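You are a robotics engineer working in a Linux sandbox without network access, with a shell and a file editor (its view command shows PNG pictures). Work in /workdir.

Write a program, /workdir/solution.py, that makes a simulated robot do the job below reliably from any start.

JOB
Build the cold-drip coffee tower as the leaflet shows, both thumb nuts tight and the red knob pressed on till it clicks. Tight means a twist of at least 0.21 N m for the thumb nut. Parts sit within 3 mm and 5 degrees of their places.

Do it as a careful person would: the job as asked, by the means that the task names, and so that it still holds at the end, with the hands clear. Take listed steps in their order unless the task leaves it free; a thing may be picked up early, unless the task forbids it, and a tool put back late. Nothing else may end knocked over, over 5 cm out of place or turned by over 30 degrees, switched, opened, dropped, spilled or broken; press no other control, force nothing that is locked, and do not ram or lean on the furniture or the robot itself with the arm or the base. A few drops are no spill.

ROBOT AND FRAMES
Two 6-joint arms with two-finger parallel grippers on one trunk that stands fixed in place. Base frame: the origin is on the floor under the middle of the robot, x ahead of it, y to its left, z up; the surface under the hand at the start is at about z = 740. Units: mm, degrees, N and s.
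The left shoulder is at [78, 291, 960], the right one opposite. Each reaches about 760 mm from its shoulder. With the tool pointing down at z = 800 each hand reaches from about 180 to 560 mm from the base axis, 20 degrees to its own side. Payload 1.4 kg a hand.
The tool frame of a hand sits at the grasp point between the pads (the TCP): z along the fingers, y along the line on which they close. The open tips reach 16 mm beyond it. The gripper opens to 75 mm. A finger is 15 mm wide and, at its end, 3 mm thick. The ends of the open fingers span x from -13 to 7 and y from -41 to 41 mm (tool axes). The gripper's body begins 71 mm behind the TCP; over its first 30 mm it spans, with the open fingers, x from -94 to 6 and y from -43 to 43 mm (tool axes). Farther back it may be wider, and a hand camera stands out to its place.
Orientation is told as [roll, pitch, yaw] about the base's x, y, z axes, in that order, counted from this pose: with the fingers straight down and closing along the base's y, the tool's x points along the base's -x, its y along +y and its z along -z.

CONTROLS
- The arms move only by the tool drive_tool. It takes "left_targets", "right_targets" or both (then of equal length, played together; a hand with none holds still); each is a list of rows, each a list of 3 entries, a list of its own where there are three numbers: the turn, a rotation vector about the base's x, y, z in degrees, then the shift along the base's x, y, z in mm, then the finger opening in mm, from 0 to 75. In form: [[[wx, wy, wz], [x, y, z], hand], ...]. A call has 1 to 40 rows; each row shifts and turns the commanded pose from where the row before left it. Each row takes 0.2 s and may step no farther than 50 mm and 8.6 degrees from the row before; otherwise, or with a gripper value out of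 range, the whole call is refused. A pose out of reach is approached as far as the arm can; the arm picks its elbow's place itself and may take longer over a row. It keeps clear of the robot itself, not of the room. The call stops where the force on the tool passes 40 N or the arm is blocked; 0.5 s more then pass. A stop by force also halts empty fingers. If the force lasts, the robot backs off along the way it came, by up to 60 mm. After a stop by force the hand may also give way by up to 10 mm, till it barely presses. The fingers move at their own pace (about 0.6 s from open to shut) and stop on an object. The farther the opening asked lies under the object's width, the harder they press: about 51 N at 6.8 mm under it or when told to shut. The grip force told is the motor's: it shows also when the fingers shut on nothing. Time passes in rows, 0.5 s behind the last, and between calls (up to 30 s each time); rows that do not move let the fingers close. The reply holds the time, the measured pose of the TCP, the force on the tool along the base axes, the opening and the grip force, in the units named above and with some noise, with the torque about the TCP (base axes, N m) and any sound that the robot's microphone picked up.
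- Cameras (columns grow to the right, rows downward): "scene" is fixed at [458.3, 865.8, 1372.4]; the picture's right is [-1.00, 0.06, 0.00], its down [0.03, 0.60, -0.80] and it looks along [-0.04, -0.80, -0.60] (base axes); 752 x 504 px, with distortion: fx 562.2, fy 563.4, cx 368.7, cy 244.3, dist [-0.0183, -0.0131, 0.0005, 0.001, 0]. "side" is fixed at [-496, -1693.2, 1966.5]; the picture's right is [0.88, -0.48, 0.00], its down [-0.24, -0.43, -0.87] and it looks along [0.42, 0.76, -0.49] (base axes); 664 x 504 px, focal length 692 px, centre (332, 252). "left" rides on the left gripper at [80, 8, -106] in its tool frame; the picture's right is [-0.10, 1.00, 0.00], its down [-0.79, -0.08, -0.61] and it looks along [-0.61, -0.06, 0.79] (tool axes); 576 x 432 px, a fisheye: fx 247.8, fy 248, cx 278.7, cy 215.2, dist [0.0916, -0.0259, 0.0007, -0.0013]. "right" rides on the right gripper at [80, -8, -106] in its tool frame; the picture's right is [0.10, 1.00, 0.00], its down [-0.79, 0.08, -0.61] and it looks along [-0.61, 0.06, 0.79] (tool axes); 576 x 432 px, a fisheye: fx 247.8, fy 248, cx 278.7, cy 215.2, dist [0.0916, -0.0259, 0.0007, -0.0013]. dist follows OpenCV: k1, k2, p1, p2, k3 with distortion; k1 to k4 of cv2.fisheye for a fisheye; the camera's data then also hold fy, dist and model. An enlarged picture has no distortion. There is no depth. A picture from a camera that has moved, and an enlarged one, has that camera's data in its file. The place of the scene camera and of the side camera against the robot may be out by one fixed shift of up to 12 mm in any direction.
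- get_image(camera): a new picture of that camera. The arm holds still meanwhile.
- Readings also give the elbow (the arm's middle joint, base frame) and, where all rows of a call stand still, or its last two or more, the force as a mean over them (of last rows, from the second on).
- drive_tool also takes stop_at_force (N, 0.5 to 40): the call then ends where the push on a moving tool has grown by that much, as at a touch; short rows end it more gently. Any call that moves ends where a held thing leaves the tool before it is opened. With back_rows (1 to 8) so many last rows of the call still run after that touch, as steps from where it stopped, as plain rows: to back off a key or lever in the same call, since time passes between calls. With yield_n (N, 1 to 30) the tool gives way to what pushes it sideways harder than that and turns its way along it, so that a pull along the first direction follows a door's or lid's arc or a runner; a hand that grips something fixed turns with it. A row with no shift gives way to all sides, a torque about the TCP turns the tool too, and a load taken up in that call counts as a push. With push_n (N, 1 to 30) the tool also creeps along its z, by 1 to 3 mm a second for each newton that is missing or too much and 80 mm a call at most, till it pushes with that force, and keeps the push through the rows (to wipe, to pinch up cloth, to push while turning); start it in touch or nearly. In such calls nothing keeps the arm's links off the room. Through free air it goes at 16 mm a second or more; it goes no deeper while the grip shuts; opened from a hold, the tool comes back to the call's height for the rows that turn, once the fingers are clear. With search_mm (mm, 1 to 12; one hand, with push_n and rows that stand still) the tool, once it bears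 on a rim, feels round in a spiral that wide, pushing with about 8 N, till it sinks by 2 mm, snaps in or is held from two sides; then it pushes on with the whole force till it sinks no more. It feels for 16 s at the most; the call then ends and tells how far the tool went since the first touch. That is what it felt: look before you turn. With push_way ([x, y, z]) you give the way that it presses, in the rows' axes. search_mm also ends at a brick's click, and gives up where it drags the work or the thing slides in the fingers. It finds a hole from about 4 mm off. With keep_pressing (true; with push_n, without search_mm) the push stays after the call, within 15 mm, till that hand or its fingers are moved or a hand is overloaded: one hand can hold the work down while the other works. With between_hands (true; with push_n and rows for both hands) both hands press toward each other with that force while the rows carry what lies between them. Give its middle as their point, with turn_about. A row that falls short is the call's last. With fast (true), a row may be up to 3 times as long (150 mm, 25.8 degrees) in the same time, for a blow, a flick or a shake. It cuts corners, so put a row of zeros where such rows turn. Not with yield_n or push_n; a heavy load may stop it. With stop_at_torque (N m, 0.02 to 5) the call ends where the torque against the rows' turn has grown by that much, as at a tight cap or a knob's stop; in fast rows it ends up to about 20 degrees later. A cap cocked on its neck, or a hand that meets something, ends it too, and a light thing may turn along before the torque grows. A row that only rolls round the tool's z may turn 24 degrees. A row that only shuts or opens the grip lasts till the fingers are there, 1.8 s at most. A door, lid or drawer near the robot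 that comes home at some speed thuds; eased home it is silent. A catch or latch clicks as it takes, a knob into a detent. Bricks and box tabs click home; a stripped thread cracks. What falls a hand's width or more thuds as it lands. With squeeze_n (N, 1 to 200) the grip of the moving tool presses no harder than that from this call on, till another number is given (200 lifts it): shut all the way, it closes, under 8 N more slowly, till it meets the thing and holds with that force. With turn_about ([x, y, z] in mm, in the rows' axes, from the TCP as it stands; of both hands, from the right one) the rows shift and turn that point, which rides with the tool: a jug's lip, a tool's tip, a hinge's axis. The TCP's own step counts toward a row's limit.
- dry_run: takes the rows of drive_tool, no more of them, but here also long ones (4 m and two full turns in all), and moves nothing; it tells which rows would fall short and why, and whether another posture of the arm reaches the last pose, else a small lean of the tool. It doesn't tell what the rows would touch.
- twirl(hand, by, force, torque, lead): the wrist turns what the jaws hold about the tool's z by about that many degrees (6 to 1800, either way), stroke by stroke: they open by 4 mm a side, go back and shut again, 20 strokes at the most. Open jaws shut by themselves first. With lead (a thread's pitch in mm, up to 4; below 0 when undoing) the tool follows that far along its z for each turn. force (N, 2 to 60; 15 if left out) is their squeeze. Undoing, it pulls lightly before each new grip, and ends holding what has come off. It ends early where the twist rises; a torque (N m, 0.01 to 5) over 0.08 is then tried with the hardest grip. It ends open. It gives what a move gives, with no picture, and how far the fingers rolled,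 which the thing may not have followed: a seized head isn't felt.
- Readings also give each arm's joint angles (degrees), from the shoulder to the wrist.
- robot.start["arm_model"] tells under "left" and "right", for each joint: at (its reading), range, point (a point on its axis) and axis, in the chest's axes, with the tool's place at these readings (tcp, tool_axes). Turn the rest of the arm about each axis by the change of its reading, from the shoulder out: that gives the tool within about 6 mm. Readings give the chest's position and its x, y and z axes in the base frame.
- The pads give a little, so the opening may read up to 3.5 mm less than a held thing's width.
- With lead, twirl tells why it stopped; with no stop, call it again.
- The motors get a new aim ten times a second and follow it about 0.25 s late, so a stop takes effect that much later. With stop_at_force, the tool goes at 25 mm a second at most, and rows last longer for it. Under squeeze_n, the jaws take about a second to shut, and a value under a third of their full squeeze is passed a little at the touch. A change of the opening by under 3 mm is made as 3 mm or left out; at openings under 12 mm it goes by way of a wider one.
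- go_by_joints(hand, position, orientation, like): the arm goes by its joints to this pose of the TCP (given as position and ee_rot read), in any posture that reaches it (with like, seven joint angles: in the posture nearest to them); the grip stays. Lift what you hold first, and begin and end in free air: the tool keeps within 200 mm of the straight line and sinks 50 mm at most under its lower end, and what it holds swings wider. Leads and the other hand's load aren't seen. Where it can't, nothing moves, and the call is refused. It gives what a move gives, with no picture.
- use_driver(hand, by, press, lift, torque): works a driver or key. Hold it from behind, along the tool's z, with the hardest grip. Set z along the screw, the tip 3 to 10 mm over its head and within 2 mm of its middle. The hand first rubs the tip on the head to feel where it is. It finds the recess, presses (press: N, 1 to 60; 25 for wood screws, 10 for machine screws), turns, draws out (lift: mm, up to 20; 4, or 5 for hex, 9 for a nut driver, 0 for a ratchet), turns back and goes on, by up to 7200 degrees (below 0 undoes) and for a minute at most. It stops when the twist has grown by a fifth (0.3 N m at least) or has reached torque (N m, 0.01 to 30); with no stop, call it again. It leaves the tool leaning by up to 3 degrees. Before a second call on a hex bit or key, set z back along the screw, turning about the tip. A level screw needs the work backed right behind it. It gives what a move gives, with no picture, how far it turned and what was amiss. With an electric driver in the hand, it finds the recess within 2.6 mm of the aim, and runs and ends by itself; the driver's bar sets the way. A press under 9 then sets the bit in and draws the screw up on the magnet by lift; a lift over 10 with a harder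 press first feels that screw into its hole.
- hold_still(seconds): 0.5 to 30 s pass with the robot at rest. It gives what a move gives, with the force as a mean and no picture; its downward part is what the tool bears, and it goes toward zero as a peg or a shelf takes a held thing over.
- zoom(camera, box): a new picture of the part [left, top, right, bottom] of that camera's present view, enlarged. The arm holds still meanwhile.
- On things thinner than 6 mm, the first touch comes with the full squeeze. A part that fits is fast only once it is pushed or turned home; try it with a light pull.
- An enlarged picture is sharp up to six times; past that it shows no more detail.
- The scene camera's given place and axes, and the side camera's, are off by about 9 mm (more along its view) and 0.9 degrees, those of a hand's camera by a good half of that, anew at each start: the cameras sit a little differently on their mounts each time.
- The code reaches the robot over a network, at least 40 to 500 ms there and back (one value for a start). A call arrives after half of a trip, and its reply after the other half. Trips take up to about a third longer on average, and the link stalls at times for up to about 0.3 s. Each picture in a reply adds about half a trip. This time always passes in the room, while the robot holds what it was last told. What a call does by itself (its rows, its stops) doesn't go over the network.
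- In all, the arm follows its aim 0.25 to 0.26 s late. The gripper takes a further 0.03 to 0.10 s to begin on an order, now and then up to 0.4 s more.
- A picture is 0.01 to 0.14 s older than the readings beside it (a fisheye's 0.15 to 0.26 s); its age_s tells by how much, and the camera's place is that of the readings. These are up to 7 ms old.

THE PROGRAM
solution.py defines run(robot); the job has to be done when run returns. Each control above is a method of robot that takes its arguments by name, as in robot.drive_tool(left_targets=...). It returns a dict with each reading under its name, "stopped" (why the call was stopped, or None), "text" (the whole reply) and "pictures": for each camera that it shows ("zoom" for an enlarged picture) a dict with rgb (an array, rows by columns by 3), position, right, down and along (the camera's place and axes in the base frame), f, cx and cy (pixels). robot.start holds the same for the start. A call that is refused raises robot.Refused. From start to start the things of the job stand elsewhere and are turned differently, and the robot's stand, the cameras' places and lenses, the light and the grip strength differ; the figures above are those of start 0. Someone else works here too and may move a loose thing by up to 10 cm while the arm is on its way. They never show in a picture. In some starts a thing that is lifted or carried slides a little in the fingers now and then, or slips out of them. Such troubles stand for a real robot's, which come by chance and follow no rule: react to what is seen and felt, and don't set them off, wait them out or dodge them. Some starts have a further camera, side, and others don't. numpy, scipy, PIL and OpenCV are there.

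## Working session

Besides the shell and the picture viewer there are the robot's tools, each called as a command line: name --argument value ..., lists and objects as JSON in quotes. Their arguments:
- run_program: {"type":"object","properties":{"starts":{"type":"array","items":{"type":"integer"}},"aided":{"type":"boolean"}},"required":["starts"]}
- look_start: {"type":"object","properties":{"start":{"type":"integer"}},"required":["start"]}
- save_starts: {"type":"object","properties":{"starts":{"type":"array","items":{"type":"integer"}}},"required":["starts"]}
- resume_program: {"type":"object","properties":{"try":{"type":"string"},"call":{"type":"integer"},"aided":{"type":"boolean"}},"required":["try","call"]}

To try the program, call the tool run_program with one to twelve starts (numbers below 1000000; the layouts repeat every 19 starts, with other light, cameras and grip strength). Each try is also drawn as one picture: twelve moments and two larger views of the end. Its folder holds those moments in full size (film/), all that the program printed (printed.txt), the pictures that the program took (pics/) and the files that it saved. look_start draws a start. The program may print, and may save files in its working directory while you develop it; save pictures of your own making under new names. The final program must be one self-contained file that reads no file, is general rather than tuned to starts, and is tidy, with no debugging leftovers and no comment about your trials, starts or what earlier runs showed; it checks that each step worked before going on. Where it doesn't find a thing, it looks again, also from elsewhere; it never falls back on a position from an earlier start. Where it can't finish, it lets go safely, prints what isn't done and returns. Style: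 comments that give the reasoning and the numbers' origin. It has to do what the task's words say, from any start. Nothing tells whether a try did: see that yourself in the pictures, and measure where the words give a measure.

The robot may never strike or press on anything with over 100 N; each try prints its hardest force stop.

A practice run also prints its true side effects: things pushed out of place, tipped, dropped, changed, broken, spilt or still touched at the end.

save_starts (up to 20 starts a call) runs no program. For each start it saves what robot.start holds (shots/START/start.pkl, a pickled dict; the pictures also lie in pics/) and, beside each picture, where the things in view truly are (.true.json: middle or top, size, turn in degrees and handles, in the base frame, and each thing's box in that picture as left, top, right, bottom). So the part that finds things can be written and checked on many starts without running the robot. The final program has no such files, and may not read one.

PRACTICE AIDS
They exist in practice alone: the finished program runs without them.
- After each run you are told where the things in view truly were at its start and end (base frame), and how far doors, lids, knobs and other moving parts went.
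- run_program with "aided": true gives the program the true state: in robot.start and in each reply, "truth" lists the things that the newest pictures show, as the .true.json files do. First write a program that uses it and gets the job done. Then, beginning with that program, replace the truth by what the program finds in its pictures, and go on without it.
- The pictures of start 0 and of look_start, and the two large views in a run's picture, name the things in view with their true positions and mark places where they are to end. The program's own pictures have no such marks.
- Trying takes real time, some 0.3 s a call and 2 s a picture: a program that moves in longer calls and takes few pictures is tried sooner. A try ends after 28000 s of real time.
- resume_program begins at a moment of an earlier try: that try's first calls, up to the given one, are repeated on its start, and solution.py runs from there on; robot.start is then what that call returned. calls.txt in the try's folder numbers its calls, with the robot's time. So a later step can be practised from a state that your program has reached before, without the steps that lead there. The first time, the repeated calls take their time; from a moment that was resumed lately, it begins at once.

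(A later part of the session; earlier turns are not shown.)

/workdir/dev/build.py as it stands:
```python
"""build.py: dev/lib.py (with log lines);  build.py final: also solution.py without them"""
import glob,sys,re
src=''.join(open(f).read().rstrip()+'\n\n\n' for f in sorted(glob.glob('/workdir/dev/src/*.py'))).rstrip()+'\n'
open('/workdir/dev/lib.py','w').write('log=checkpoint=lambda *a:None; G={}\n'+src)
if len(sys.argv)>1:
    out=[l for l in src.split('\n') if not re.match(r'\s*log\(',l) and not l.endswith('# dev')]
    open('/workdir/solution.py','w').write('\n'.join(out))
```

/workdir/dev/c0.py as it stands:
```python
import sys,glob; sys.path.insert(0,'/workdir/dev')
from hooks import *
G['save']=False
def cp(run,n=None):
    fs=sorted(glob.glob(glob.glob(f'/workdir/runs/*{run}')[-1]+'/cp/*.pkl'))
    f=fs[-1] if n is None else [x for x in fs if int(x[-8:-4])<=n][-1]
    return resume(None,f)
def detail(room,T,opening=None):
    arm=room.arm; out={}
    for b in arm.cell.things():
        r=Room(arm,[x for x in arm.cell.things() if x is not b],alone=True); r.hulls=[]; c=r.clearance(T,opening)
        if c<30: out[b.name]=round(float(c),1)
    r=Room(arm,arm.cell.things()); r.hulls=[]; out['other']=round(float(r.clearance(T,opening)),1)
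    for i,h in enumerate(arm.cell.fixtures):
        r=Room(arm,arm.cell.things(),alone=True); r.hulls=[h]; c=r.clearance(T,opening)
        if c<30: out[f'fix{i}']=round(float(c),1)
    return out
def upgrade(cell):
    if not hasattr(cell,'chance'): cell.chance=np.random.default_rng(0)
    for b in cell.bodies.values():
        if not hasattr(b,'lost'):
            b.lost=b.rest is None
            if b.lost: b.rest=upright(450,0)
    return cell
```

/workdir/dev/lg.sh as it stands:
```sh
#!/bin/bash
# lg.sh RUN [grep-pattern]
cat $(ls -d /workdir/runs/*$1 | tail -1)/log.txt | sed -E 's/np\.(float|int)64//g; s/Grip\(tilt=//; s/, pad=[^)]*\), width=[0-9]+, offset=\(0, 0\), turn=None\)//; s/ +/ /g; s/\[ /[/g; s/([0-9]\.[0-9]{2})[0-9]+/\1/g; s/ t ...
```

```bash
cd /workdir; sed -n 290,510p dev/src/80_tower.py
```

```text
        for each in (cell.other(arm), arm):
            view = cell.closeup(each, self.frame(ROD_TOP, each is not arm))
            if measure_tower(cell, view):
                cell.measure(view, self.body, least=0.5)
        log('nut at', self.body.relative()[:3, 3], self.turned, yaw_of(self.base.pose()))
        arm.settle(self.hand(self.first, self.height()), tries=2)

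    def tight(self):
        """One reading of the twist scatters by 0.03 N m, so the two highest count."""
        return np.mean(sorted(self.twists)[-2:]) >= self.TIGHT

    def stroke(self, squeeze, step, patience):
        """Grip and turn by steps, till the twist has been up for so many of them. Returns whether it was."""
        arm, end, twists = self.arm, 0, [0]
        arm.jaws(0, squeeze_n=squeeze)
        if not arm.holds():
            arm.jaws(38)
            self.body.lose()
            raise Trouble("the nut is not on its rod")
        # A twist that falls again means that the pads slip or the tower spins.
        while end < self.span and sum(twist > 0.1 for twist in twists) < patience and twists[-1] > max(twists) - 0.1:
            # For a second after a turn, the wrist's own friction still shows in the twist.
            last, end = end, min(end + step, self.span)
            if not self.sweep(last, end, *((2.5, 8) if squeeze == HARDEST else (1, 3))):
                break
            twists.append(arm.twist - np.median(self.drag))
            if twists[-1] < 0.1:
                self.drag.append(arm.twist)
            elif squeeze == HARDEST:
                self.twists.append(twists[-1])
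                if self.tight():
                    break
        self.go_back(end, end)
        return max(twists) > 0.1

    def seat(self):
        """Run the nut down and tighten it. On the shelf, its twist grows by 0.017 N m per degree."""
        self.arm.nudge((0, 0, min(self.START - 1 - self.height(), 0)), self.foot(), stop_at_force=6)
        self.post(ROD_TOP, [self.hand(self.first - turn, self.START) for turn in np.linspace(0, self.span, 6)])
        self.go_back(self.first - self.heading, 0)
        while self.turned < 1.6 * self.FREE:
            # Pads that slip on a seated nut soon walk off it, so the steps are short where it may be home.
            near = self.turned + self.span > self.FREE or self.height() - self.span * self.LEAD < self.step.foot + 1
            if self.stroke(SQUEEZE, 20 if near else self.span, 1) and near:
                break
        for _ in range(5):
            self.stroke(HARDEST, 4, 6)
            log('twist', np.round(sorted(self.twists)[-3:], 2), self.body.relative()[2, 3])
            if self.tight():
                return
        raise Trouble("the nut does not come tight")

    def let_go(self):
        self.arm.trust()
        self.arm.go(raised(self.arm.pose(), 30), step=10, rest=0)


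class Pressing(Fitting):
    """The knob. It slides onto the valve rod freely but for the last 2 mm."""

    DRIVEN = True
    MOST = 33   # N; push fits need 30 at the most, and a call stops at 40

    def __init__(self, arm, heading):
        super().__init__(arm, heading)
        self.since = len(self.cell.sounds)

    def done(self):
        """The click is the proof. From then on the knob must not be lifted, as the valve rod would come along."""
        return any(word in sound for sound in self.cell.sounds[self.since:] for word in ("snap", "click"))

    def seat(self):
        arm = self.arm
        self.lower(self.step.foot + 3)
        eased = raised(arm.aim, -2.5)
        for _ in range(30):
            if self.done() or arm.force[2] > self.MOST:
                break
            # The soft arm turns part of a push aside, which could tip the tower, so it gives way to that.
            stopped = arm.nudge((*np.clip(0.4 * arm.force[:2], -1.5, 1.5), -2), self.foot(), rest=3)["stopped"]
            log('press', arm.force, self.height())
            if stopped:
                eased = arm.aim
                break
        self.cell.drive({arm: between(arm.aim, eased, 5, 6)})


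def way_onto(cell, name):
    """A step's place on the tower, and how high over it the part has to come in."""
    step = STEPS[name]
    return cell.bodies["base"].pose() @ pose((step.x, 0, step.foot)), step.gates[0][1] + 12 - step.foot


def mount_plan(cell, name):
    """The plan for this step, or None; and a function that plans it from any other start.

    Of two equal parts, the one that is easier to take gets the step's name.
    """
    (goal, rise), options = way_onto(cell, name), []
    for body in cell.things():
        if body.kind == cell.bodies[name].kind and body not in cell.tower():
            planner = Planner(cell, body)
            plan = planner.best(body.pose(), goal, rise)
            options.append((plan.score if plan else -gap(body.pose(), goal)[0], plan, planner))
    _, plan, planner = max(options, key=lambda option: option[0])
    cell.rename(planner.body, name)
    return plan, lambda start: planner.best(start, goal, rise)


def fetch(cell, name):
    """Get the step's part into a hand that can take it to its place. Returns that arm and its heading there."""
    for arm in cell.arms:
        if arm.held:
            heading = stance(Room(arm, [arm.held], alone=True), arm.grip, *way_onto(cell, name), arm.grip.width + 6)[1]
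            if heading is None:
                raise Trouble(f"the {arm.side} arm cannot take the {arm.held.kind} to its place")
            return arm, heading
    for _ in range(4):
        plan, finish = mount_plan(cell, name)
        if plan:
            log('plan', name, round(plan.score, 1), plan.arm.side, plan[2:])
            take(plan.arm, cell.bodies[name], plan.grip, plan.take)
            return plan.arm, plan.give
        if not relocate(cell, cell.bodies[name], finish=finish):
            make_room(cell, cell.bodies[name])
    raise Trouble(f"no arm can take the {cell.bodies[name].kind} to its place")


def mount(cell, name):
    """Put a part in its place. One that slips over the tower may well drop onto its place all the same."""
    arm, heading = fetch(cell, name)
    fitting = {"nut": Screwing, "knob": Pressing}.get(arm.held.kind, Fitting)(arm, heading)
    bring(arm, fitting.waiting, *fitting.busy())
    for tries_left in (2, 1, 0):
        try:
            return fitting.complete()
        except Trouble:
            log('TROUBLE fitting', __import__('sys').exception())
            fitting.withdraw()
            if not tries_left or (arm.held and fitting.has_slid()) or (fitting.body.lost and not fitting.find()):
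                raise


# ---------------------------------------------------------------------------
# The job
# ---------------------------------------------------------------------------

def free_hands(cell):
    """Stand any held part on the table, the right way up. The valve rod cannot stand, so it stays in the hand."""
    for arm in cell.arms:
        if arm.held and arm.grip not in usual_grips(arm.held):
            hand_over(arm)
    for arm in cell.arms:
        if arm.held and arm.held.kind != "valve":
            put_aside(arm)


def tidy(cell, name):
    """Before a step: find what is lost, right what has fallen, and have the bare base at its site."""
    free_hands(cell)
    for body in cell.bodies.values():
        if body.lost:
            seek(cell, body)
        for tries_left in range(6, -1, -1):
            if body.fallen() and (body.kind != "valve" or name == "valve"):
                if not tries_left:
                    raise Trouble(f"the {body.kind} cannot be stood up")
                pick_up(cell, body)
                free_hands(cell)
    if len(cell.tower()) == 1 and not at_site(cell):
        move_base(cell)


def carry_out(cell, name):
    """Do one step. After a mishap, sort things out and begin it again, unless the same one keeps coming back."""
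    mishaps = []
    while True:
        checkpoint(cell, name)  # dev
        try:
            tidy(cell, name)
            return mount(cell, name)
        except Trouble as trouble:
            log('TROUBLE', name, trouble)
            mishaps.append(str(trouble))
            if mishaps.count(str(trouble)) == 4 or len(mishaps) == 12 or cell.bodies[name] in cell.tower():
                raise


def clear_away(arm):
    """Take the hand out of the way. A part that it still holds is put aside, or at least lowered till it touches."""
    with contextlib.suppress(Trouble):
        if arm.held:
            put_aside(arm)
    with contextlib.suppress(Trouble):
        if arm.held:
            drop = arm.held.middle()[2] - TABLE
            arm.trust()
            arm.go(raised(arm.pose(), -drop), step=5, stop_at_force=6)
            release(arm, None, arm.held.pose(), ON_TABLE, drop)
        park(arm)


def run(robot):
    cell, steps = Cell(robot), list(STEPS)
    try:
        survey(cell)
        while steps:
            carry_out(cell, steps[0])
            log('DONE', steps[0])
            steps.pop(0)
    except Trouble as trouble:
        print(f"Stopped: {trouble}. Not done: {', '.join(steps)}.")
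    for arm in cell.arms:
        clear_away(arm)
```

```bash
cd /workdir/dev; cat ex.py exr.py exm.sh pk2.py sk.py mt.py; cat sol_drop2.py; cat hooks.py
```

```text
"""ex.py [-q] RUN:call ... : redo a saved examination offline, and show its views"""
from c0 import *
import time
def load(a):
    r,c=a.split(':'); d=glob.glob(f'/workdir/runs/*{r}')[-1]
    f=[x for x in sorted(glob.glob(d+'/cp/*.examine')) if int(x[-12:-8])<=int(c)][-1]
    return load_file(f)
def load_file(f):
    cell,tag,(body,views,centre,truth)=resume(None,f); return cell,body,views,centre,truth
def redo(cell,body,views,centre,quiet=True):
    it=iter(views); old=lib.look,lib.log,lib.checkpoint
    def look(*a,**k):
        v=next(it,None)
        if v: cell.recall(v.reads)
        return v
    lib.look=look; lib.checkpoint=lambda *a:None; lib.log=(lambda *a:None) if quiet else print
    try: return examine(cell,body,pose(centre-(0,0,body.shape.height/2)))
    finally: lib.look,lib.log,lib.checkpoint=old
if __name__=='__main__':
    G['verbose']=0; ims=[]
    for a in [a for a in sys.argv[1:] if a[0]!='-']:
        cell,body,views,centre,truth=load(a); t=time.time()
        print(a,body.name,centre,[(t['centre'],t['tilt']) for t in truth if NAMES.get(t['name'])==body.kind])
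        if '-n' not in sys.argv:
            ok=redo(cell,body,views,centre,'-q' in sys.argv); print('  ->',ok,body.middle(),round(lean_of(body.pose())),round(time.time()-t,1))
        for v in views:
            im=cv2.resize((255*(v.rgb/255.)**.7).astype(np.uint8)[::-1,::-1,::-1],(330,330),interpolation=cv2.INTER_AREA); cv2.putText(im,a[-8:],(3,14),0,.5,(0,255,255),1,cv2.LINE_AA); ims.append(im)
    C=4; ims+=[np.zeros_like(ims[0])]*(-len(ims)%C)
    cv2.imwrite('/workdir/pics/m.png',np.vstack([np.hstack(ims[i:i+C]) for i in range(0,len(ims),C)]))
"""exr.py [kinds] : regression over saved examinations"""
from ex import *
import pickle,os
G['verbose']=0
if not os.path.exists('exlist.pkl'):
    L=[]
    for f in sorted(glob.glob('/workdir/runs/*/cp/*.examine')):
        if '031_' in f: continue
        try: cell,body,views,centre,truth=load_file(f)
        except Exception as e: continue
        tr=sorted([(np.linalg.norm(np.array(t['centre'])-centre),t['tilt'],t['centre']) for t in truth if NAMES.get(t['name'])==body.kind])
        if len(views): L.append((f,body.kind,tr[0] if tr else None))
    pickle.dump(L,open('exlist.pkl','wb'))
L=pickle.load(open('exlist.pkl','rb'))
kinds=[a for a in sys.argv[1:] if a[0]!='-']
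if '-neg' in sys.argv: L=[x for x in L if x[2] and x[2][0]>70][::int(os.environ.get('ST',12))]
else: L=[x for x in L if (x[2] and x[2][0]<33) or '045_start60' in x[0] or ('045_start64' in x[0] and x[1]=='nut')]
if kinds: L=[x for x in L if x[1] in kinds]
part=os.environ.get('PART'); 
if part: L=L[int(part)::2]
good=0
for f,kind,tr in L:
    cell,body,views,centre,truth=load_file(f); upgrade(cell)
    for v in views:
        v.__dict__.pop('softened',None)
        if 'image' in v.__dict__: v.image=(lambda a: lambda: a)(v.image)
    for b in cell.bodies.values(): b.shape=SHAPES.get(b.kind,b.shape)
    ok=redo(cell,body,views,centre,'-v' not in sys.argv)
    name=f.split('/')[3][-11:]+':'+str(int(f[-12:-8])); lean=lean_of(body.pose()); d=np.linalg.norm(body.middle()-tr[2])
    if '-neg' in sys.argv: right=not ok
    else: right=ok and d<14 and (abs(lean-tr[1])<12 or (kind in('long','short') and abs(180-lean-tr[1])<12))
    good+=right
    if not right or '-a' in sys.argv: print(name,body.name,'found',ok,'off',round(d),'lean',round(lean),'true',tr[1],'' if right else 'XX',body.middle().round())
print(good,'of',len(L))
python3 exr.py "$@" -a -v | sed 's/np.float64//g; s/np.int64//g; s/[()]//g' | python3 -c "
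import sys,re
best={}
for l in sys.stdin:
    if l.startswith('examine'):
        m=re.search(r'\] (\d+) \[(.*)\]',l); lean=int(m[1])
        if 'None' in m[2]: continue
        v=[float(x) for x in m[2].split(',')]; fs=[v[i:i+4] for i in range(0,len(v),4)]
        r=sum(f[1]*(f[0]-.6) for f in fs); q=sum(f[0] for f in fs)/len(fs)
        if lean not in best or r>best[lean][0]: best[lean]=(round(r),round(q,2),int(sum(f[1] for f in fs)))
    else:
        print(l.strip()[:78],sorted(best.items(),key=lambda x:-x[1][0])[:3]); best={}
"
from ex import *
import time
G['verbose']=0
class Did(Exception): pass
def fake_take(arm,body,grip,heading,footing=None):
    raise Did(f"take {body.name} {arm.side} tilt {grip.tilt} tip {grip.tip:.1f} heading {heading:.0f} {'usual' if footing is None else 'fallen'}")
lib.take=fake_take; lib.log=lambda *a:None
for a in sys.argv[1:]:
    cell,body,views,centre,truth=load(a); ok=redo(cell,body,views,centre); t=time.time()
    try: pick_up(cell,body); r='?'
    except (Did,Trouble) as e: r=repr(e)
    print(a,body.name,ok,body.middle().round(),round(lean_of(body.pose())),r,round(time.time()-t,1))
"""sk.py RUN first last x y : wide sightings near a true place"""
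from c0 import *
G['verbose']=0; ims=[]
args=[a.split(':') for a in sys.argv[1:]]
for r,a,b,x,y in args:
    d=glob.glob(f'/workdir/runs/*{r}')[-1]; P=np.array([float(x),float(y)])
    for f in sorted(glob.glob(d+'/cp/*.seek')):
        n=int(f[-9:-5])
        if not int(a)<=n<=int(b): continue
        cell,tag,(body,view,centre,*_)=resume(None,f)
        if view is None or np.abs(centre[:2]-P).max()>135: continue
        cell.recall(view.reads); blank_known(cell,view)
        S=sightings(cell,body,view,centre,130,3)
        print(r,n,body.name,centre.round(),[(round(float(s),2),round(lean_of(T)),round(np.linalg.norm(carry(T,(0,0,body.shape.height/2))[:2]-P))) for s,T in S[:5]])
        im=(255*(view.rgb/255.)**.7).astype(np.uint8)[...,::-1].copy()
        p=view.lens.pixels(carry(inverse(view.camera.pose()),np.r_[P,765])); cv2.circle(im,p.astype(int),70,(0,255,0),1)
        im=cv2.resize(im[::-1,::-1],(400,400),interpolation=cv2.INTER_AREA); cv2.putText(im,f'{r[-3:]}:{n}',(3,14),0,.5,(0,255,255),1); ims.append(im)
C=4; ims+=[np.zeros_like(ims[0])]*(-len(ims)%C)
cv2.imwrite('/workdir/pics/m.png',np.vstack([np.hstack(ims[i:i+C]) for i in range(0,len(ims),C)]))
from c0 import *
import time
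for r in sys.argv[1:]:
    cell,tag,_=cp(r); giver=[a for a in cell.arms if a.held][0]; body=giver.held; taker=cell.other(giver)
    t=time.time(); holds=second_holds(giver.grip,body.relative(),body); print(r,giver.side,giver.grip,len(holds),round(time.time()-t,1),[(round(h[0],1),h[1].tilt) for h in holds])
    draws = cell.chance.uniform((330, -300, 850, -130, -10, -120), (580, 300, 1100, 30, 120, 120), (3000, 6)); n=[0,0,0,0]; t=time.time()
    for x, y, z, heading, tilt, roll in draws:
        T = pose((x, y, z), attitude(giver.sign * heading, tilt) @ rot((0, 0, roll)))
        leeway = giver.leeway(giver.solve(T))
        if leeway > 10:
            n[0]+=1
            for score, grip, hold in holds:
                least = min(leeway, taker.leeway(taker.chain.angles(T @ body.relative() @ hold)[0]))
                if least > 12:
                    n[1]+=1
                    taking = T @ body.relative() @ hold
                    rooms = [Room(arm, [body], alone=True) for arm in (giver, taker)]
                    rooms[0].balls = np.vstack([rooms[0].balls, taker.chain.balls(taker.chain.angles(taking)[0])])
                    if all(room.rate([at, at @ pose((0, 0, -STANDOFF))]) > 15 for room, at in zip(rooms, (T, taking))):
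                        n[2]+=1
                        if n[2]<12: print('  ',np.array([x,y,z,heading,tilt,roll]).round(),round(least),round(tower_gap(cell.site,T[:2,3])))
    print(n,time.time()-t)
"""practice only: let parts fall near the edges of other things, and recover them"""
import sys,os; sys.path.insert(0,'/workdir/dev')
from hooks import *
import hooks
COUNT=5
def drop(cell,name,rng,wild=False):
    body=cell.bodies[name]
    plan=Planner(cell,body).best(body.pose(),body.pose())
    if plan is None: raise Trouble('no plan')
    take(plan.arm,body,plan.grip,plan.take); arm=plan.arm; room=Room(arm,[body],alone=True)
    others=[o for o in cell.things() if o is not body and o.shape.slab and o.parent is None]
    for _ in range(20000):
        x,y,z,heading,tx,ty=rng.uniform((310,-300,790,-60,-12,-12),(560,350,930,60,12,12))
        if wild: tx,ty=rng.uniform(-130,130,2); z+=40
        if wild and np.hypot(tx,ty)<60: continue
        d=min(o.distance(np.array([x,y])) for o in others)
        if wild:
            if min(o.distance(np.array([x,y])) for o in cell.things() if o is not body)<35 or not cell.on_top(np.array([x,y]),130): continue
        elif not 0<d<max(body.shape.radius*.8,20) and not (body.shape.slab and 0<d<50): continue
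        T=arm.placing(upright(x,y,yaw_of(body.pose()),z),arm.bearing(np.array([x,y]))+heading); T=pose((x,y,z),rot((tx,ty,0)))@pose((-x,-y,-z))@T
        if arm.leeway(arm.solve(T))>8 and cell.on_top(np.array([x,y]),50) and room.clearance(T,75,body.balls(body.relative()))>15: break
    else: raise Trouble('no drop place')
    bring(arm,T); log('dropping',name,body.middle(),lean_of(body.pose()),d)
    arm.held=None; arm.jaws(min(75,arm.grip.width+12)); body.lose(); cell.call('hold_still',seconds=2)
_ex=lib.examine
def examine(cell,body,T):
    G['ex']=G.get('ex',0)+1
    if G['ex']>7: raise Trouble('test limit')
    return _ex(cell,body,T)
lib.examine=examine
_seek=lib.seek
def seek(cell,body):
    G['ex']=0; return _seek(cell,body)
lib.seek=seek
def run(robot):
    start=int(os.getcwd().split('start')[-1]); rng=np.random.default_rng(start)
    def job(robot):
        cell=Cell(robot); survey(cell); G['verbose']=1
        cell.site=cell.bodies['base'].pose()
        wild=start>=200
        for name in rng.permutation(['lid','disc','collar','mesh','carafe','knob','nut 1'] if wild else [n for n in STEPS if n!='valve'])[:COUNT]:
            name=str(name)
            try: drop(cell,name,rng,wild)
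            except Trouble as e:
                lib.log('TROUBLE',name,'drop',e)
                if not cell.bodies[name].lost and not any(a.held for a in cell.arms): continue
            for i in range(2):
                checkpoint(cell,name)
                try:
                    tidy(cell,name); b=cell.bodies[name]
                    if lean_of(b.pose())>4 or b.pose()[2,3]>TABLE+5:
                        if not relocate(cell,b): make_room(cell,b); raise Trouble('room made')
                    lib.log('DONE',name,cell.bodies[name].middle()); break
                except Trouble as e: lib.log('TROUBLE',name,e)
            else:
                lib.log('TROUBLE',name,'GIVEN UP')
                if any(a.held for a in cell.arms): return
                for b in cell.bodies.values():
                    if b.lost: b.put(None,upright(900,900),ON_TABLE)
                    elif b.fallen(): b.fallen=bool; return
    lib.run=job
    dev_run(robot,raw=False)
"""dev-only instrumentation"""
import lib, pickle, os, time, json, builtins
from lib import *
np.set_printoptions(precision=2,suppress=True,linewidth=200)
G=dict(n=0,calls=0,t=0,truth=None,views=[],save=True,t0=time.time(),raw=False)
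class Wrap:
    def __init__(s,robot): s._r=robot; s.start=robot.start; s.Refused=robot.Refused; G['truth']=robot.start.get('truth')
    def __getattr__(s,k):
        f=getattr(s._r,k)
        def g(**kw):
            r=f(**kw); G['calls']+=1; G['t']=r.get('t',G['t']); G['last']=r
            if r.get('truth'): G['truth']=r['truth']
            if r.get('stopped'): log('STOPPED',k,r['stopped'])
            for key in r:
                if 'sound' in key or 'hear' in key:
                    if r[key]: log('SOUND',key,r[key])
            if 'short' in r.get('text','') and k=='drive_tool': log('SHORT',r['text'][-300:])
            return r
        return g
def log(*a):
    with open("log.txt","a") as f: builtins.print(f"[{G['calls']} t{G['t']:.0f} r{time.time()-G['t0']:.0f}]",*a,file=f)
lib.log=log; lib.G=G
_vi=View.__init__
def vi(s,camera,picture,reads):
    _vi(s,camera,picture,reads); flush(); s.picture=picture; G['n']+=1; s.n=G['n']; s.marks=[]; s.notes=[]; G['view']=s; s.call=G['calls']
View.__init__=vi
def flush():
    v=G.pop('view',None)
    if v is None or not G['save']: return
    os.makedirs('v',exist_ok=True)
    im=(255*(v.picture['rgb']/255.)**.7).astype(np.uint8)
    for px,col in v.marks:
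        for u,c in zip(px,col):
            if np.abs(u).max()<3000: cv2.circle(im,(int(u[0]*8),int(u[1]*8)),6,c,-1,cv2.LINE_AA,3)
    if v.camera.parent: im=im[::-1,::-1].copy()
    for i,t in enumerate([f'{v.n} c{v.call} {v.camera.parent.side}']+v.notes): cv2.putText(im,t,(4,16+16*i),0,.5,(255,255,0),1,cv2.LINE_AA)
    cv2.imwrite(f'v/{v.n:03d}.jpg',im[:,:,::-1],[1,88])
    if G['raw'] and hasattr(v,'snap'): pickle.dump(dict(picture=v.picture,**v.snap),open(f'v/{v.n:03d}.pkl','wb'))
def snap(v,cell):
    v.snap=dict(camera=v.camera.parent.side,pose=v.camera.pose(),mount=v.camera.relative(),rest=v.camera.rest,truth=G['truth'],
            bodies={n:b.pose() for n,b in cell.bodies.items() if not b.lost},arms={a.side:(a.pose(),a.read,a.width) for a in cell.arms},tag=G.get('tag'))
_fit=View.fit
def fit(s,T,cov,points,ways,*a,**k):
    f=_fit(s,T,cov,points,ways,*a,**k)
    tw=np.linalg.solve(f[0]+np.linalg.inv(cov+1e-6*np.eye(6)),f[1])
    px,n,sl=s.draw(nudged(T,tw),points,ways); off,sure=s.nearest_edges(px,n,1.)
    s.marks.append((px,[(0,255,0) if w>.5 else (255,0,255) for w in sure])); G['tw']=tw; G['np']=len(points); G['rms']=np.sqrt((sure*off**2).sum()/(sure.sum()+1e-6)); G['fit']=f
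    return f
View.fit=fit
_m=Cell.measure
def measure(s,view,body,*a,**k):
    G['cell']=s; G['fit']=None
    r=_m(s,view,body,*a,**k)
    f=G['fit']
    if view and G['raw']: snap(view,s)
    if f is not None:
        t=f"{getattr(body,'name','fingers')} {'ok' if r else 'BAD'} q{f[2]:.2f} s{f[3]:.1f} n{G['np']} d{G['tw'][:3].round(1)} {G['tw'][3:].round(1)}"
        view.notes.append(t)
        if G.get('verbose',1): log('  v',view.n,view.camera.parent.side[0].upper(),t)
    return r
Cell.measure=measure
NAMES={'dripper base':'base','long spacer':'long','short spacer':'short','walnut shelf':'shelf','coffee carafe':'carafe','filter cup':'cup','mesh filter':'mesh','shower disc':'disc','seat collar':'collar','water reservoir':'reservoir','valve rod':'valve','reservoir lid':'lid','thumb nut':'nut','red knob':'knob'}
def truth_bodies(truth):
    out={}
    for t in truth:
        k=NAMES.get(t['name'])
        if k is None: continue
        n=k if k not in('long','short','shelf','nut') else f"{k} {1+sum(x.split()[0]==k for x in out)}"
        out[n]=t
    return out
def put_truth(cell,only=None,sig=1.0):
    for n,t in truth_bodies(G['truth']).items():
        if only and n not in only: continue
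        b=cell.bodies[n]; c=t['centre']; z=TABLE+(10 if b.kind in('long','short','valve') else 0)
        b.put(None,upright(c[0],c[1],t['yaw'],z),[sig,sig,.2,.1,.1,sig])
def truth_errors(cell,truth):
    """per body: distance to nearest truth of its kind after a best rigid alignment"""
    P=[];Q=[];N=[]
    for b in cell.things():
        c=[t for t in truth if NAMES.get(t['name'])==b.kind]
        if c:
            p=b.middle(); t=min(c,key=lambda t:np.linalg.norm(p-t['centre'])); P.append(p[:2]);Q.append(t['centre'][:2]);N.append(b.name)
    P,Q=np.array(P),np.array(Q,float); k=np.linalg.norm(P-Q,axis=1)<35
    a,b=P[k]-P[k].mean(0),Q[k]-Q[k].mean(0); th=np.degrees(np.arctan2((a[:,0]*b[:,1]-a[:,1]*b[:,0]).sum(),(a*b).sum()))
    E=np.linalg.norm((P-P[k].mean(0))@rot((0,0,th))[:2,:2].T+Q[k].mean(0)-Q,axis=1)
    return f'shift{(Q[k]-P[k]).mean(0).round(1)} turn{th:.1f} '+' '.join(f'{n}:{e:.1f}' for n,e in zip(N,E))
def tinfo(kind):
    return [(t['centre'],t['yaw'],t['tilt']) for t in (G['truth'] or []) if NAMES.get(t['name'])==kind]
def checkpoint(cell,tag,extra=None):
    if tag in('seek','examine'):
        if not G['save']: return
        extra=(*extra,G['truth'])
    flush(); os.makedirs('cp',exist_ok=True); r=cell.robot; cell.robot=None
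    try: pickle.dump((cell,tag,extra,G['calls'],G['n']),open(f"cp/{G['calls']:04d}.{tag if tag in('seek','examine') else 'pkl'}",'wb'))
    finally: cell.robot=r
    if tag not in('seek','examine'): log('CP',tag)
lib.checkpoint=checkpoint
def resume(robot,path):
    cell,tag,extra,G['calls'],G['n']=pickle.load(open(path,'rb')); cell.robot=robot; G['cell']=cell
    for b in cell.bodies.values(): b.shape=SHAPES[b.kind]
    return cell,tag,extra
def dev_steps(cell,names,tries=1):
    import traceback
    for name in names:
        for i in range(tries):
            checkpoint(cell,name)
            try:
                if name=='base':
                    if not at_site(cell): move_base(cell)
                else: mount(cell,name)
                log('DONE',name,cell.bodies[name].middle(),'truth',tinfo(name.split()[0]),'base',tinfo('base')); break
            except Trouble as e:
                log('TROUBLE',name,e)
                if i==tries-1 or any(a.held for a in cell.arms): checkpoint(cell,'trouble'); return

def dev_run(robot,raw=False,cpfile=None,steps=None):
    """the real run(), with truth in the log"""
    robot=Wrap(robot); G['verbose']=0; G['raw']=raw
    _log=log
    def lg(*a):
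        if a and a[0] in('DONE','SLIP','TROUBLE','found'):
            k=str(a[1]).split()[0]; a=a+('truth',tinfo(k),'base',tinfo('base'))
            G['verbose']=1
        _log(*a)
        if a and a[0]=='DONE' and G.get('truth') and G.get('cell'):
            c=G['cell']; off=[]
            for b in c.things():
                t=[x for x in G['truth'] if NAMES.get(x['name'])==b.kind]
                if t and b.kind!='nut':
                    d=min(np.linalg.norm(b.middle()-x['centre']) for x in t)
                    if d>25: off.append((b.name,round(d)))
            tl=[(x['name'],x['tilt']) for x in G['truth'] if x['tilt']>3]
            if off or tl: _log('STALE',off,tl)
    lib.log=lg
    try:
        if cpfile:
            cell,tag,_=resume(robot,cpfile); G['verbose']=1; names=list(STEPS)
            for n in (steps or names[names.index(tag):]): carry_out(cell,n); lg('DONE',n)
        else: lib.run(robot)
    finally:
        flush(); import resource; u=resource.getrusage(0); _log('USAGE cpu',round(u.ru_utime+u.ru_stime),'MB',u.ru_maxrss//1024)

_survey=lib.survey
def survey(cell):
    """dev: at most three surveys at once, for the memory's sake"""
    import fcntl,gc,ctypes,select
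    while True:
        for i in range(3):
            f=open(f'/tmp/survey{i}.lock','w')
            try: fcntl.flock(f,fcntl.LOCK_EX|fcntl.LOCK_NB); break
            except OSError: f.close(); f=None
        if f: break
        select.select([],[],[],2)
    try: _survey(cell)
    finally:
        flush(); gc.collect(); ctypes.CDLL('libc.so.6').malloc_trim(0); f.close()
lib.survey=survey
```

```bash
cd /workdir/dev; python3 build.py; for c in 046_start64:153 046_start64:201 046_start63:317; do echo == $c; timeout 300 python3 ex.py $c | cut -c1-200 | tail -22; done
```

```text
== 046_start64:153
examine cup [433.58  60.57 755.13] 52 [(np.float64(0.29), np.int64(310), np.float64(1.0), np.float64(2.3)), (np.float64(0.12), np.int64(196), np.float64(0.9), np.float64(5.0))]
examine cup [472.83  81.57 758.  ] 0 [(np.float64(0.39), np.int64(142), np.float64(0.6), np.float64(1.5)), (np.float64(0.19), np.int64(167), np.float64(0.8), np.float64(2.8))]
examine cup [474.33  62.07 824.  ] 180 [(np.float64(0.29), np.int64(236), np.float64(1.0), np.float64(2.9)), (np.float64(0.28), np.int64(206), np.float64(1.0), np.float64(3.9))]
examine cup [487.13  92.84 756.63] 60 [(np.float64(0.38), np.int64(320), np.float64(1.0), np.float64(2.1)), (np.float64(0.13), np.int64(226), np.float64(0.9), np.float64(5.5))]
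examine cup [387.03  44.38 806.47] 135 [(np.float64(0.36), np.int64(358), np.float64(1.0), np.float64(3.8)), (np.float64(0.27), np.int64(157), np.float64(1.0), np.float64(4.4))]
examine cup [424.96  67.01 760.32] 75 [(np.float64(0.35), np.int64(272), np.float64(0.8), np.float64(2.5)), (np.float64(0.2), np.int64(197), np.float64(0.8), np.float64(4.6))]
examine cup [436.26  74.08 811.  ] 165 [(np.float64(0.45), np.int64(251), np.float64(0.9), np.float64(1.9)), (np.float64(0.21), np.int64(211), np.float64(0.9), np.float64(2.8))]
examine cup [405.5   63.47 811.16] 150 [(np.float64(0.63), np.int64(318), np.float64(1.0), np.float64(3.4)), (np.float64(0.22), np.int64(213), np.float64(1.0), np.float64(3.8))]
examine cup [467.42 101.36 768.4 ] 90 [(np.float64(0.74), np.int64(346), np.float64(1.0), np.float64(1.3)), (np.float64(0.77), np.int64(276), np.float64(1.0), np.float64(1.3))]
examine cup [489.81  38.29 773.13] 52 [(np.float64(0.17), np.int64(200), np.float64(0.7), np.float64(4.7)), (np.float64(0.29), np.int64(229), np.float64(0.7), np.float64(2.3))]
examine cup [469.36  81.98 758.04] 70 [(np.float64(0.2), np.int64(347), np.float64(1.0), np.float64(5.1)), (np.float64(0.4), np.int64(290), np.float64(1.0), np.float64(0.5))]
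examine cup [440.73  22.23 758.04] 70 [(np.float64(0.18), np.int64(344), np.float64(1.0), np.float64(4.2)), (np.float64(0.35), np.int64(272), np.float64(1.0), np.float64(3.3))]
examine cup [465.79  87.   755.13] 52 [(np.float64(0.19), np.int64(335), np.float64(1.0), np.float64(4.6)), (np.float64(0.22), np.int64(323), np.float64(1.0), np.float64(3.8))]
examine cup [443.48  66.59 768.4 ] 90 [(np.float64(0.15), np.int64(304), np.float64(1.0), np.float64(3.9)), (np.float64(0.23), np.int64(336), np.float64(1.0), np.float64(0.2))]
examine cup [445.83 101.07 806.  ] 180 [(np.float64(0.28), np.int64(237), np.float64(1.0), np.float64(3.8)), (np.float64(0.19), np.int64(246), np.float64(1.0), np.float64(1.0))]
examine cup [456.33  99.57 740.  ] 0 [(np.float64(0.22), np.int64(218), np.float64(1.0), np.float64(5.5)), (np.float64(0.27), np.int64(238), np.float64(1.0), np.float64(1.2))]
examine cup [472.77 101.42 760.32] 75 [(np.float64(0.31), np.int64(332), np.float64(1.0), np.float64(6.1)), (np.float64(0.31), np.int64(243), np.float64(1.0), np.float64(1.0))]
examine cup [469.05  84.06 756.63] 60 [(np.float64(0.25), np.int64(340), np.float64(1.0), np.float64(5.9)), (np.float64(0.42), np.int64(296), np.float64(1.0), np.float64(4.8))]
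examine cup [455.04 108.89 784.13] 105 [(np.float64(0.31), np.int64(345), np.float64(1.0), np.float64(2.1)), (np.float64(0.32), np.int64(316), np.float64(1.0), np.float64(1.1))]
examine cup [426.33 114.15 797.25] 120 [(np.float64(0.17), np.int64(279), np.float64(1.0), np.float64(6.2)), (np.float64(0.29), np.int64(356), np.float64(1.0), np.float64(1.7))]
examine cup [426.62 148.33 784.13] 105 [(np.float64(0.14), np.int64(268), np.float64(1.0), np.float64(4.2)), (np.float64(0.2), np.int64(400), np.float64(1.0), np.float64(4.6))]
  -> True [440.35  81.15 768.31] 90 11.6
== 046_start64:201
examine reservoir [315.39 128.95 740.  ] 0 [(np.float64(0.27), np.int64(259), np.float64(1.0), np.float64(0.2)), (np.float64(0.19), np.int64(234), np.float64(1.0), np.float64(6.2))]
examine reservoir [369.39 154.45 818.  ] 180 [(np.float64(0.39), np.int64(205), np.float64(1.0), np.float64(4.3)), (np.float64(0.2), np.int64(213), np.float64(0.9), np.float64(4.8))]
examine reservoir [283.2  109.86 760.3 ] 74 [(np.float64(0.52), np.int64(309), np.float64(1.0), np.float64(6.0)), (np.float64(0.24), np.int64(244), np.float64(0.8), np.float64(5.7))]
examine reservoir [406.2  121.85 752.21] 58 [(np.float64(0.27), np.int64(304), np.float64(1.0), np.float64(1.0)), (np.float64(0.12), np.int64(226), np.float64(1.0), np.float64(6.0))]
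examine reservoir [340.89 163.45 740.  ] 0 [(np.float64(0.25), np.int64(206), np.float64(0.9), np.float64(1.5)), (np.float64(0.24), np.int64(268), np.float64(1.0), np.float64(3.0))]
examine reservoir [336.26 139.22 821.55] 150 [(np.float64(0.56), np.int64(244), np.float64(1.0), np.float64(1.3)), (np.float64(0.27), np.int64(211), np.float64(0.9), np.float64(3.7))]
examine reservoir [315.83 152.45 814.95] 135 [(np.float64(0.53), np.int64(254), np.float64(1.0), np.float64(2.6)), (np.float64(0.17), np.int64(224), np.float64(0.9), np.float64(3.5))]
examine reservoir [302.86 129.91 803.25] 120 [(np.float64(0.44), np.int64(364), np.float64(1.0), np.float64(1.2)), (np.float64(0.2), np.int64(253), np.float64(0.9), np.float64(1.4))]
examine reservoir [353.89 150.17 822.59] 165 [(np.float64(0.55), np.int64(226), np.float64(1.0), np.float64(6.8)), (np.float64(0.13), np.int64(213), np.float64(0.8), np.float64(3.0))]
examine reservoir [301.67 117.93 787.23] 105 [(np.float64(0.55), np.int64(344), np.float64(1.0), np.float64(2.0)), (np.float64(0.37), np.int64(201), np.float64(0.9), np.float64(3.8))]
examine reservoir [361.64  88.72 752.21] 58 [(np.float64(0.27), np.int64(286), np.float64(1.0), np.float64(2.9)), (np.float64(0.38), np.int64(299), np.float64(0.9), np.float64(1.2))]
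examine reservoir [301.04 108.1  768.4 ] 90 [(np.float64(0.77), np.int64(313), np.float64(1.0), np.float64(0.7)), (np.float64(0.68), np.int64(202), np.float64(0.9), np.float64(0.9))]
examine reservoir [327.85 181.1  760.3 ] 74 [(np.float64(0.22), np.int64(232), np.float64(1.0), np.float64(3.9)), (np.float64(0.29), np.int64(295), np.float64(1.0), np.float64(2.5))]
examine reservoir [345.03 206.75 768.4 ] 90 [(np.float64(0.28), np.int64(208), np.float64(1.0), np.float64(4.4)), (np.float64(0.27), np.int64(329), np.float64(1.0), np.float64(2.1))]
examine reservoir [416.26 179.31 760.3 ] 74 [(np.float64(0.5), np.int64(269), np.float64(1.0), np.float64(3.8)), (np.float64(0.39), np.int64(249), np.float64(0.9), np.float64(3.0))]
examine reservoir [376.52 119.57 752.21] 58 [(np.float64(0.13), np.int64(174), np.float64(0.8), np.float64(4.3)), (np.float64(0.22), np.int64(303), np.float64(0.9), np.float64(2.1))]
examine reservoir [354.11  68.89 814.95] 135 [(np.float64(0.13), np.int64(199), np.float64(0.9), np.float64(5.4)), (np.float64(0.26), np.int64(158), np.float64(1.0), np.float64(1.7))]
examine reservoir [291.79 109.76 787.23] 105 [(np.float64(0.43), np.int64(358), np.float64(1.0), np.float64(4.1)), (np.float64(0.17), np.int64(236), np.float64(0.9), np.float64(2.6))]
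examine reservoir [355.39  88.41 821.55] 150 [(np.float64(0.17), np.int64(204), np.float64(0.9), np.float64(6.9)), (np.float64(0.37), np.int64(162), np.float64(0.9), np.float64(3.8))]
examine reservoir [362.66  82.24 752.47] 60 [(np.float64(0.25), np.int64(280), np.float64(1.0), np.float64(3.9)), (np.float64(0.34), np.int64(304), np.float64(1.0), np.float64(2.3))]
examine reservoir [377.1  109.16 814.95] 135 [(np.float64(0.14), np.int64(186), np.float64(1.0), np.float64(6.0)), (np.float64(0.29), np.int64(145), np.float64(0.9), np.float64(1.2))]
  -> True [380.57 169.51 767.69] 90 10.8
== 046_start63:317
examine reservoir [ 354.   -173.07  740.  ] 0 [(np.float64(0.31), np.int64(262), np.float64(1.0), np.float64(4.9)), (np.float64(0.24), np.int64(301), np.float64(1.0), np.float64(1.5))]
examine reservoir [ 433.62 -135.91  760.3 ] 74 [(np.float64(0.3), np.int64(287), np.float64(1.0), np.float64(1.8)), (np.float64(0.19), np.int64(342), np.float64(1.0), np.float64(3.6))]
examine reservoir [ 401.72 -181.98  752.21] 58 [(np.float64(0.24), np.int64(352), np.float64(1.0), np.float64(1.6)), (np.float64(0.24), np.int64(378), np.float64(1.0), np.float64(3.7))]
examine reservoir [ 375.   -164.07  818.  ] 180 [(np.float64(0.24), np.int64(241), np.float64(1.0), np.float64(2.1)), (np.float64(0.22), np.int64(290), np.float64(1.0), np.float64(6.0))]
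examine reservoir [ 360.35 -198.52  750.18] 45 [(np.float64(0.68), np.int64(182), np.float64(1.0), np.float64(2.9)), (np.float64(0.25), np.int64(311), np.float64(1.0), np.float64(2.0))]
examine reservoir [ 418.64 -136.17  752.47] 60 [(np.float64(0.38), np.int64(326), np.float64(1.0), np.float64(2.5)), (np.float64(0.2), np.int64(364), np.float64(1.0), np.float64(4.9))]
examine reservoir [ 337.43 -173.65  803.25] 120 [(np.float64(0.27), np.int64(372), np.float64(1.0), np.float64(3.8)), (np.float64(0.19), np.int64(390), np.float64(1.0), np.float64(2.4))]
examine reservoir [ 336.46 -126.79  760.83] 75 [(np.float64(0.38), np.int64(288), np.float64(1.0), np.float64(3.3)), (np.float64(0.43), np.int64(358), np.float64(1.0), np.float64(3.1))]
examine reservoir [ 406.69 -240.48  787.23] 105 [(np.float64(0.19), np.int64(281), np.float64(1.0), np.float64(4.8)), (np.float64(0.44), np.int64(316), np.float64(1.0), np.float64(4.9))]
examine reservoir [ 331.96 -131.11  768.4 ] 90 [(np.float64(0.89), np.int64(251), np.float64(1.0), np.float64(0.7)), (np.float64(0.83), np.int64(385), np.float64(1.0), np.float64(0.3))]
examine reservoir [ 415.03 -243.15  768.4 ] 90 [(np.float64(0.66), np.int64(253), np.float64(1.0), np.float64(1.2)), (np.float64(0.7), np.int64(322), np.float64(1.0), np.float64(0.8))]
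examine reservoir [ 397.8  -206.89  752.21] 58 [(np.float64(0.17), np.int64(312), np.float64(1.0), np.float64(5.5)), (np.float64(0.36), np.int64(393), np.float64(1.0), np.float64(2.2))]
examine reservoir [ 396.08 -233.77  760.3 ] 74 [(np.float64(0.16), np.int64(245), np.float64(1.0), np.float64(5.8)), (np.float64(0.32), np.int64(354), np.float64(1.0), np.float64(3.2))]
examine reservoir [ 388.5  -204.57  818.  ] 180 [(np.float64(0.27), np.int64(162), np.float64(0.6), np.float64(5.2)), (np.float64(0.49), np.int64(167), np.float64(0.7), np.float64(2.6))]
examine reservoir [ 318.95 -196.74  760.3 ] 74 [(np.float64(0.29), np.int64(324), np.float64(1.0), np.float64(1.9)), (np.float64(0.33), np.int64(297), np.float64(1.0), np.float64(2.2))]
examine reservoir [ 439.35 -188.98  752.21] 58 [(np.float64(0.23), np.int64(226), np.float64(0.9), np.float64(2.7)), (np.float64(0.25), np.int64(271), np.float64(0.8), np.float64(3.5))]
examine reservoir [ 324.53 -148.75  803.25] 120 [(np.float64(0.29), np.int64(334), np.float64(1.0), np.float64(2.4)), (np.float64(0.43), np.int64(464), np.float64(1.0), np.float64(1.4))]
examine reservoir [ 340.19 -151.4   814.95] 135 [(np.float64(0.11), np.int64(252), np.float64(1.0), np.float64(4.6)), (np.float64(0.32), np.int64(322), np.float64(1.0), np.float64(0.9))]
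examine reservoir [ 334.34 -136.51  787.23] 105 [(np.float64(0.28), np.int64(281), np.float64(1.0), np.float64(3.5)), (np.float64(0.44), np.int64(425), np.float64(1.0), np.float64(2.1))]
examine reservoir [ 371.66 -210.11  822.59] 165 [(np.float64(0.26), np.int64(221), np.float64(0.8), np.float64(5.9)), (np.float64(0.57), np.int64(210), np.float64(0.8), np.float64(3.8))]
examine reservoir [ 357.46 -169.06  821.55] 150 [(np.float64(0.11), np.int64(261), np.float64(1.0), np.float64(5.1)), (np.float64(0.32), np.int64(312), np.float64(1.0), np.float64(2.5))]
  -> True [ 355.74 -161.34  768.65] 90 11.1
```

```bash
cd /workdir/dev; sed -i 's/^np.set_printoptions(precision=2,suppress=True,linewidth=200)/np.set_printoptions(precision=2,suppress=True,linewidth=200,legacy="1.25")/' hooks.py; python3 ex.py -q 046_start64:153 046_start64:201 046_start63:317 | cut -c1-220; W=130 ./lg.sh 046_start64 "dropping|found|TROUBLE|DONE|sighting" | head -50
```

```text
046_start64:153 cup [444.33  84.57 768.4 ] [([399.0, 51.0, 768.0], 90)]
  -> True [440.35  81.15 768.31] 90 12.4
046_start64:201 reservoir [339.39 134.95 771.05] [([385.0, 165.0, 769.0], 90)]
  -> True [380.57 169.51 767.69] 90 12.8
046_start63:317 reservoir [ 382.5  -185.07  772.88] [([354.0, -153.0, 769.0], 90)]
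  -> True [ 355.74 -161.34  768.65] 90 15.3
[53 r218] dropping short 2 [454.51 191.15 939.01] 4.53 18.42
[59 r227] sighting short 2 [449.31 24.65 749. ] 90 0.19
[63 r245] found short 2 [448.38 30.95 749.04] 90 truth [([453.0, 30.0, 748.0], 3.0, 90), ([509.0, 250.0, 785.0], -96.0, 0)] base [
[100 r311] DONE short 2 [425.13 -116.1 775. ] truth [([430.0, -112.0, 775.0], -34.0, 0), ([509.0, 250.0, 785.0], -96.0, 0)] base [
[105 r317] TROUBLE nut 1 drop the nut is not where it was truth [([303.0, 330.0, 747.0], -19.0, 0)] base [([558.0, 95.0, 852.0], -
[108 r324] sighting nut 1 [413.75 223.73 740. ] 0 0.45
[112 r333] found nut 1 [413.48 224.49 747.08] 0 truth [([303.0, 330.0, 747.0], -19.0, 0)] base [([558.0, 95.0, 852.0], -1.0, 0)]
[112 r333] DONE nut 1 [413.48 224.49 747.08] truth [([303.0, 330.0, 747.0], -19.0, 0)] base [([558.0, 95.0, 852.0], -1.0, 0)]
[123 r348] dropping nut 2 [360.24 332.49 907.77] 12.23 14.52
[127 r353] sighting nut 2 [389.9 264.23 740. ] 0 0.46
[131 r361] found nut 2 [389.49 263.89 747.06] 0 truth [([391.0, 262.0, 747.0], -52.0, 0)] base [([558.0, 95.0, 852.0], -1.0, 0)]
[131 r361] DONE nut 2 [389.49 263.89 747.06] truth [([391.0, 262.0, 747.0], -52.0, 0)] base [([558.0, 95.0, 852.0], -1.0, 0)]
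[144 r379] dropping cup [502.65 19.29 920.52] 6.28 21.86
[149 r396] sighting cup [465.28 110.06 768.4 ] 90 0.22
[153 r444] found cup [441.34 79.2 768.62] 90 truth [([399.0, 51.0, 768.0], -57.0, 90)] base [([558.0, 95.0, 852.0], -1.0, 0)]
[174 r480] TROUBLE cup the cup does not stand where it was put truth [([317.0, 211.0, 773.0], -11.0, 0)] base [([558.0, 95.0, 852.
[176 r487] sighting cup [315.08 214.2 740. ] 0 0.46
[180 r504] found cup [316.52 212.9 773.07] 0 truth [([317.0, 211.0, 773.0], -11.0, 0)] base [([558.0, 95.0, 852.0], -1.0, 0)]
[180 r504] DONE cup [316.52 212.9 773.07] truth [([317.0, 211.0, 773.0], -11.0, 0)] base [([558.0, 95.0, 852.0], -1.0, 0)]
[192 r524] dropping reservoir [453.64 161.32 972.23] 10.56 19.40
[197 r536] sighting reservoir [311.44 109.96 760.3 ] 74 0.23
[201 r558] found reservoir [333.29 131.38 768.46] 90 truth [([385.0, 165.0, 769.0], 124.0, 90)] base [([558.0, 95.0, 852.0], -1.0,
[221 r587] TROUBLE reservoir the reservoir does not stand where it was put truth [([404.0, -155.0, 772.0], 166.0, 57)] base [([558
[224 r598] sighting reservoir [363.21 -148.53 752.21] 58 0.25
[228 r629] found reservoir [402.07 -159.92 772.76] 57 truth [([404.0, -155.0, 772.0], 166.0, 57)] base [([558.0, 95.0, 852.0], -1.
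[253 r667] DONE reservoir [342.77 -104.96 779. ] truth [([346.0, -104.0, 779.0], -175.0, 0)] base [([558.0, 95.0, 852.0], -1.0, 0)
```

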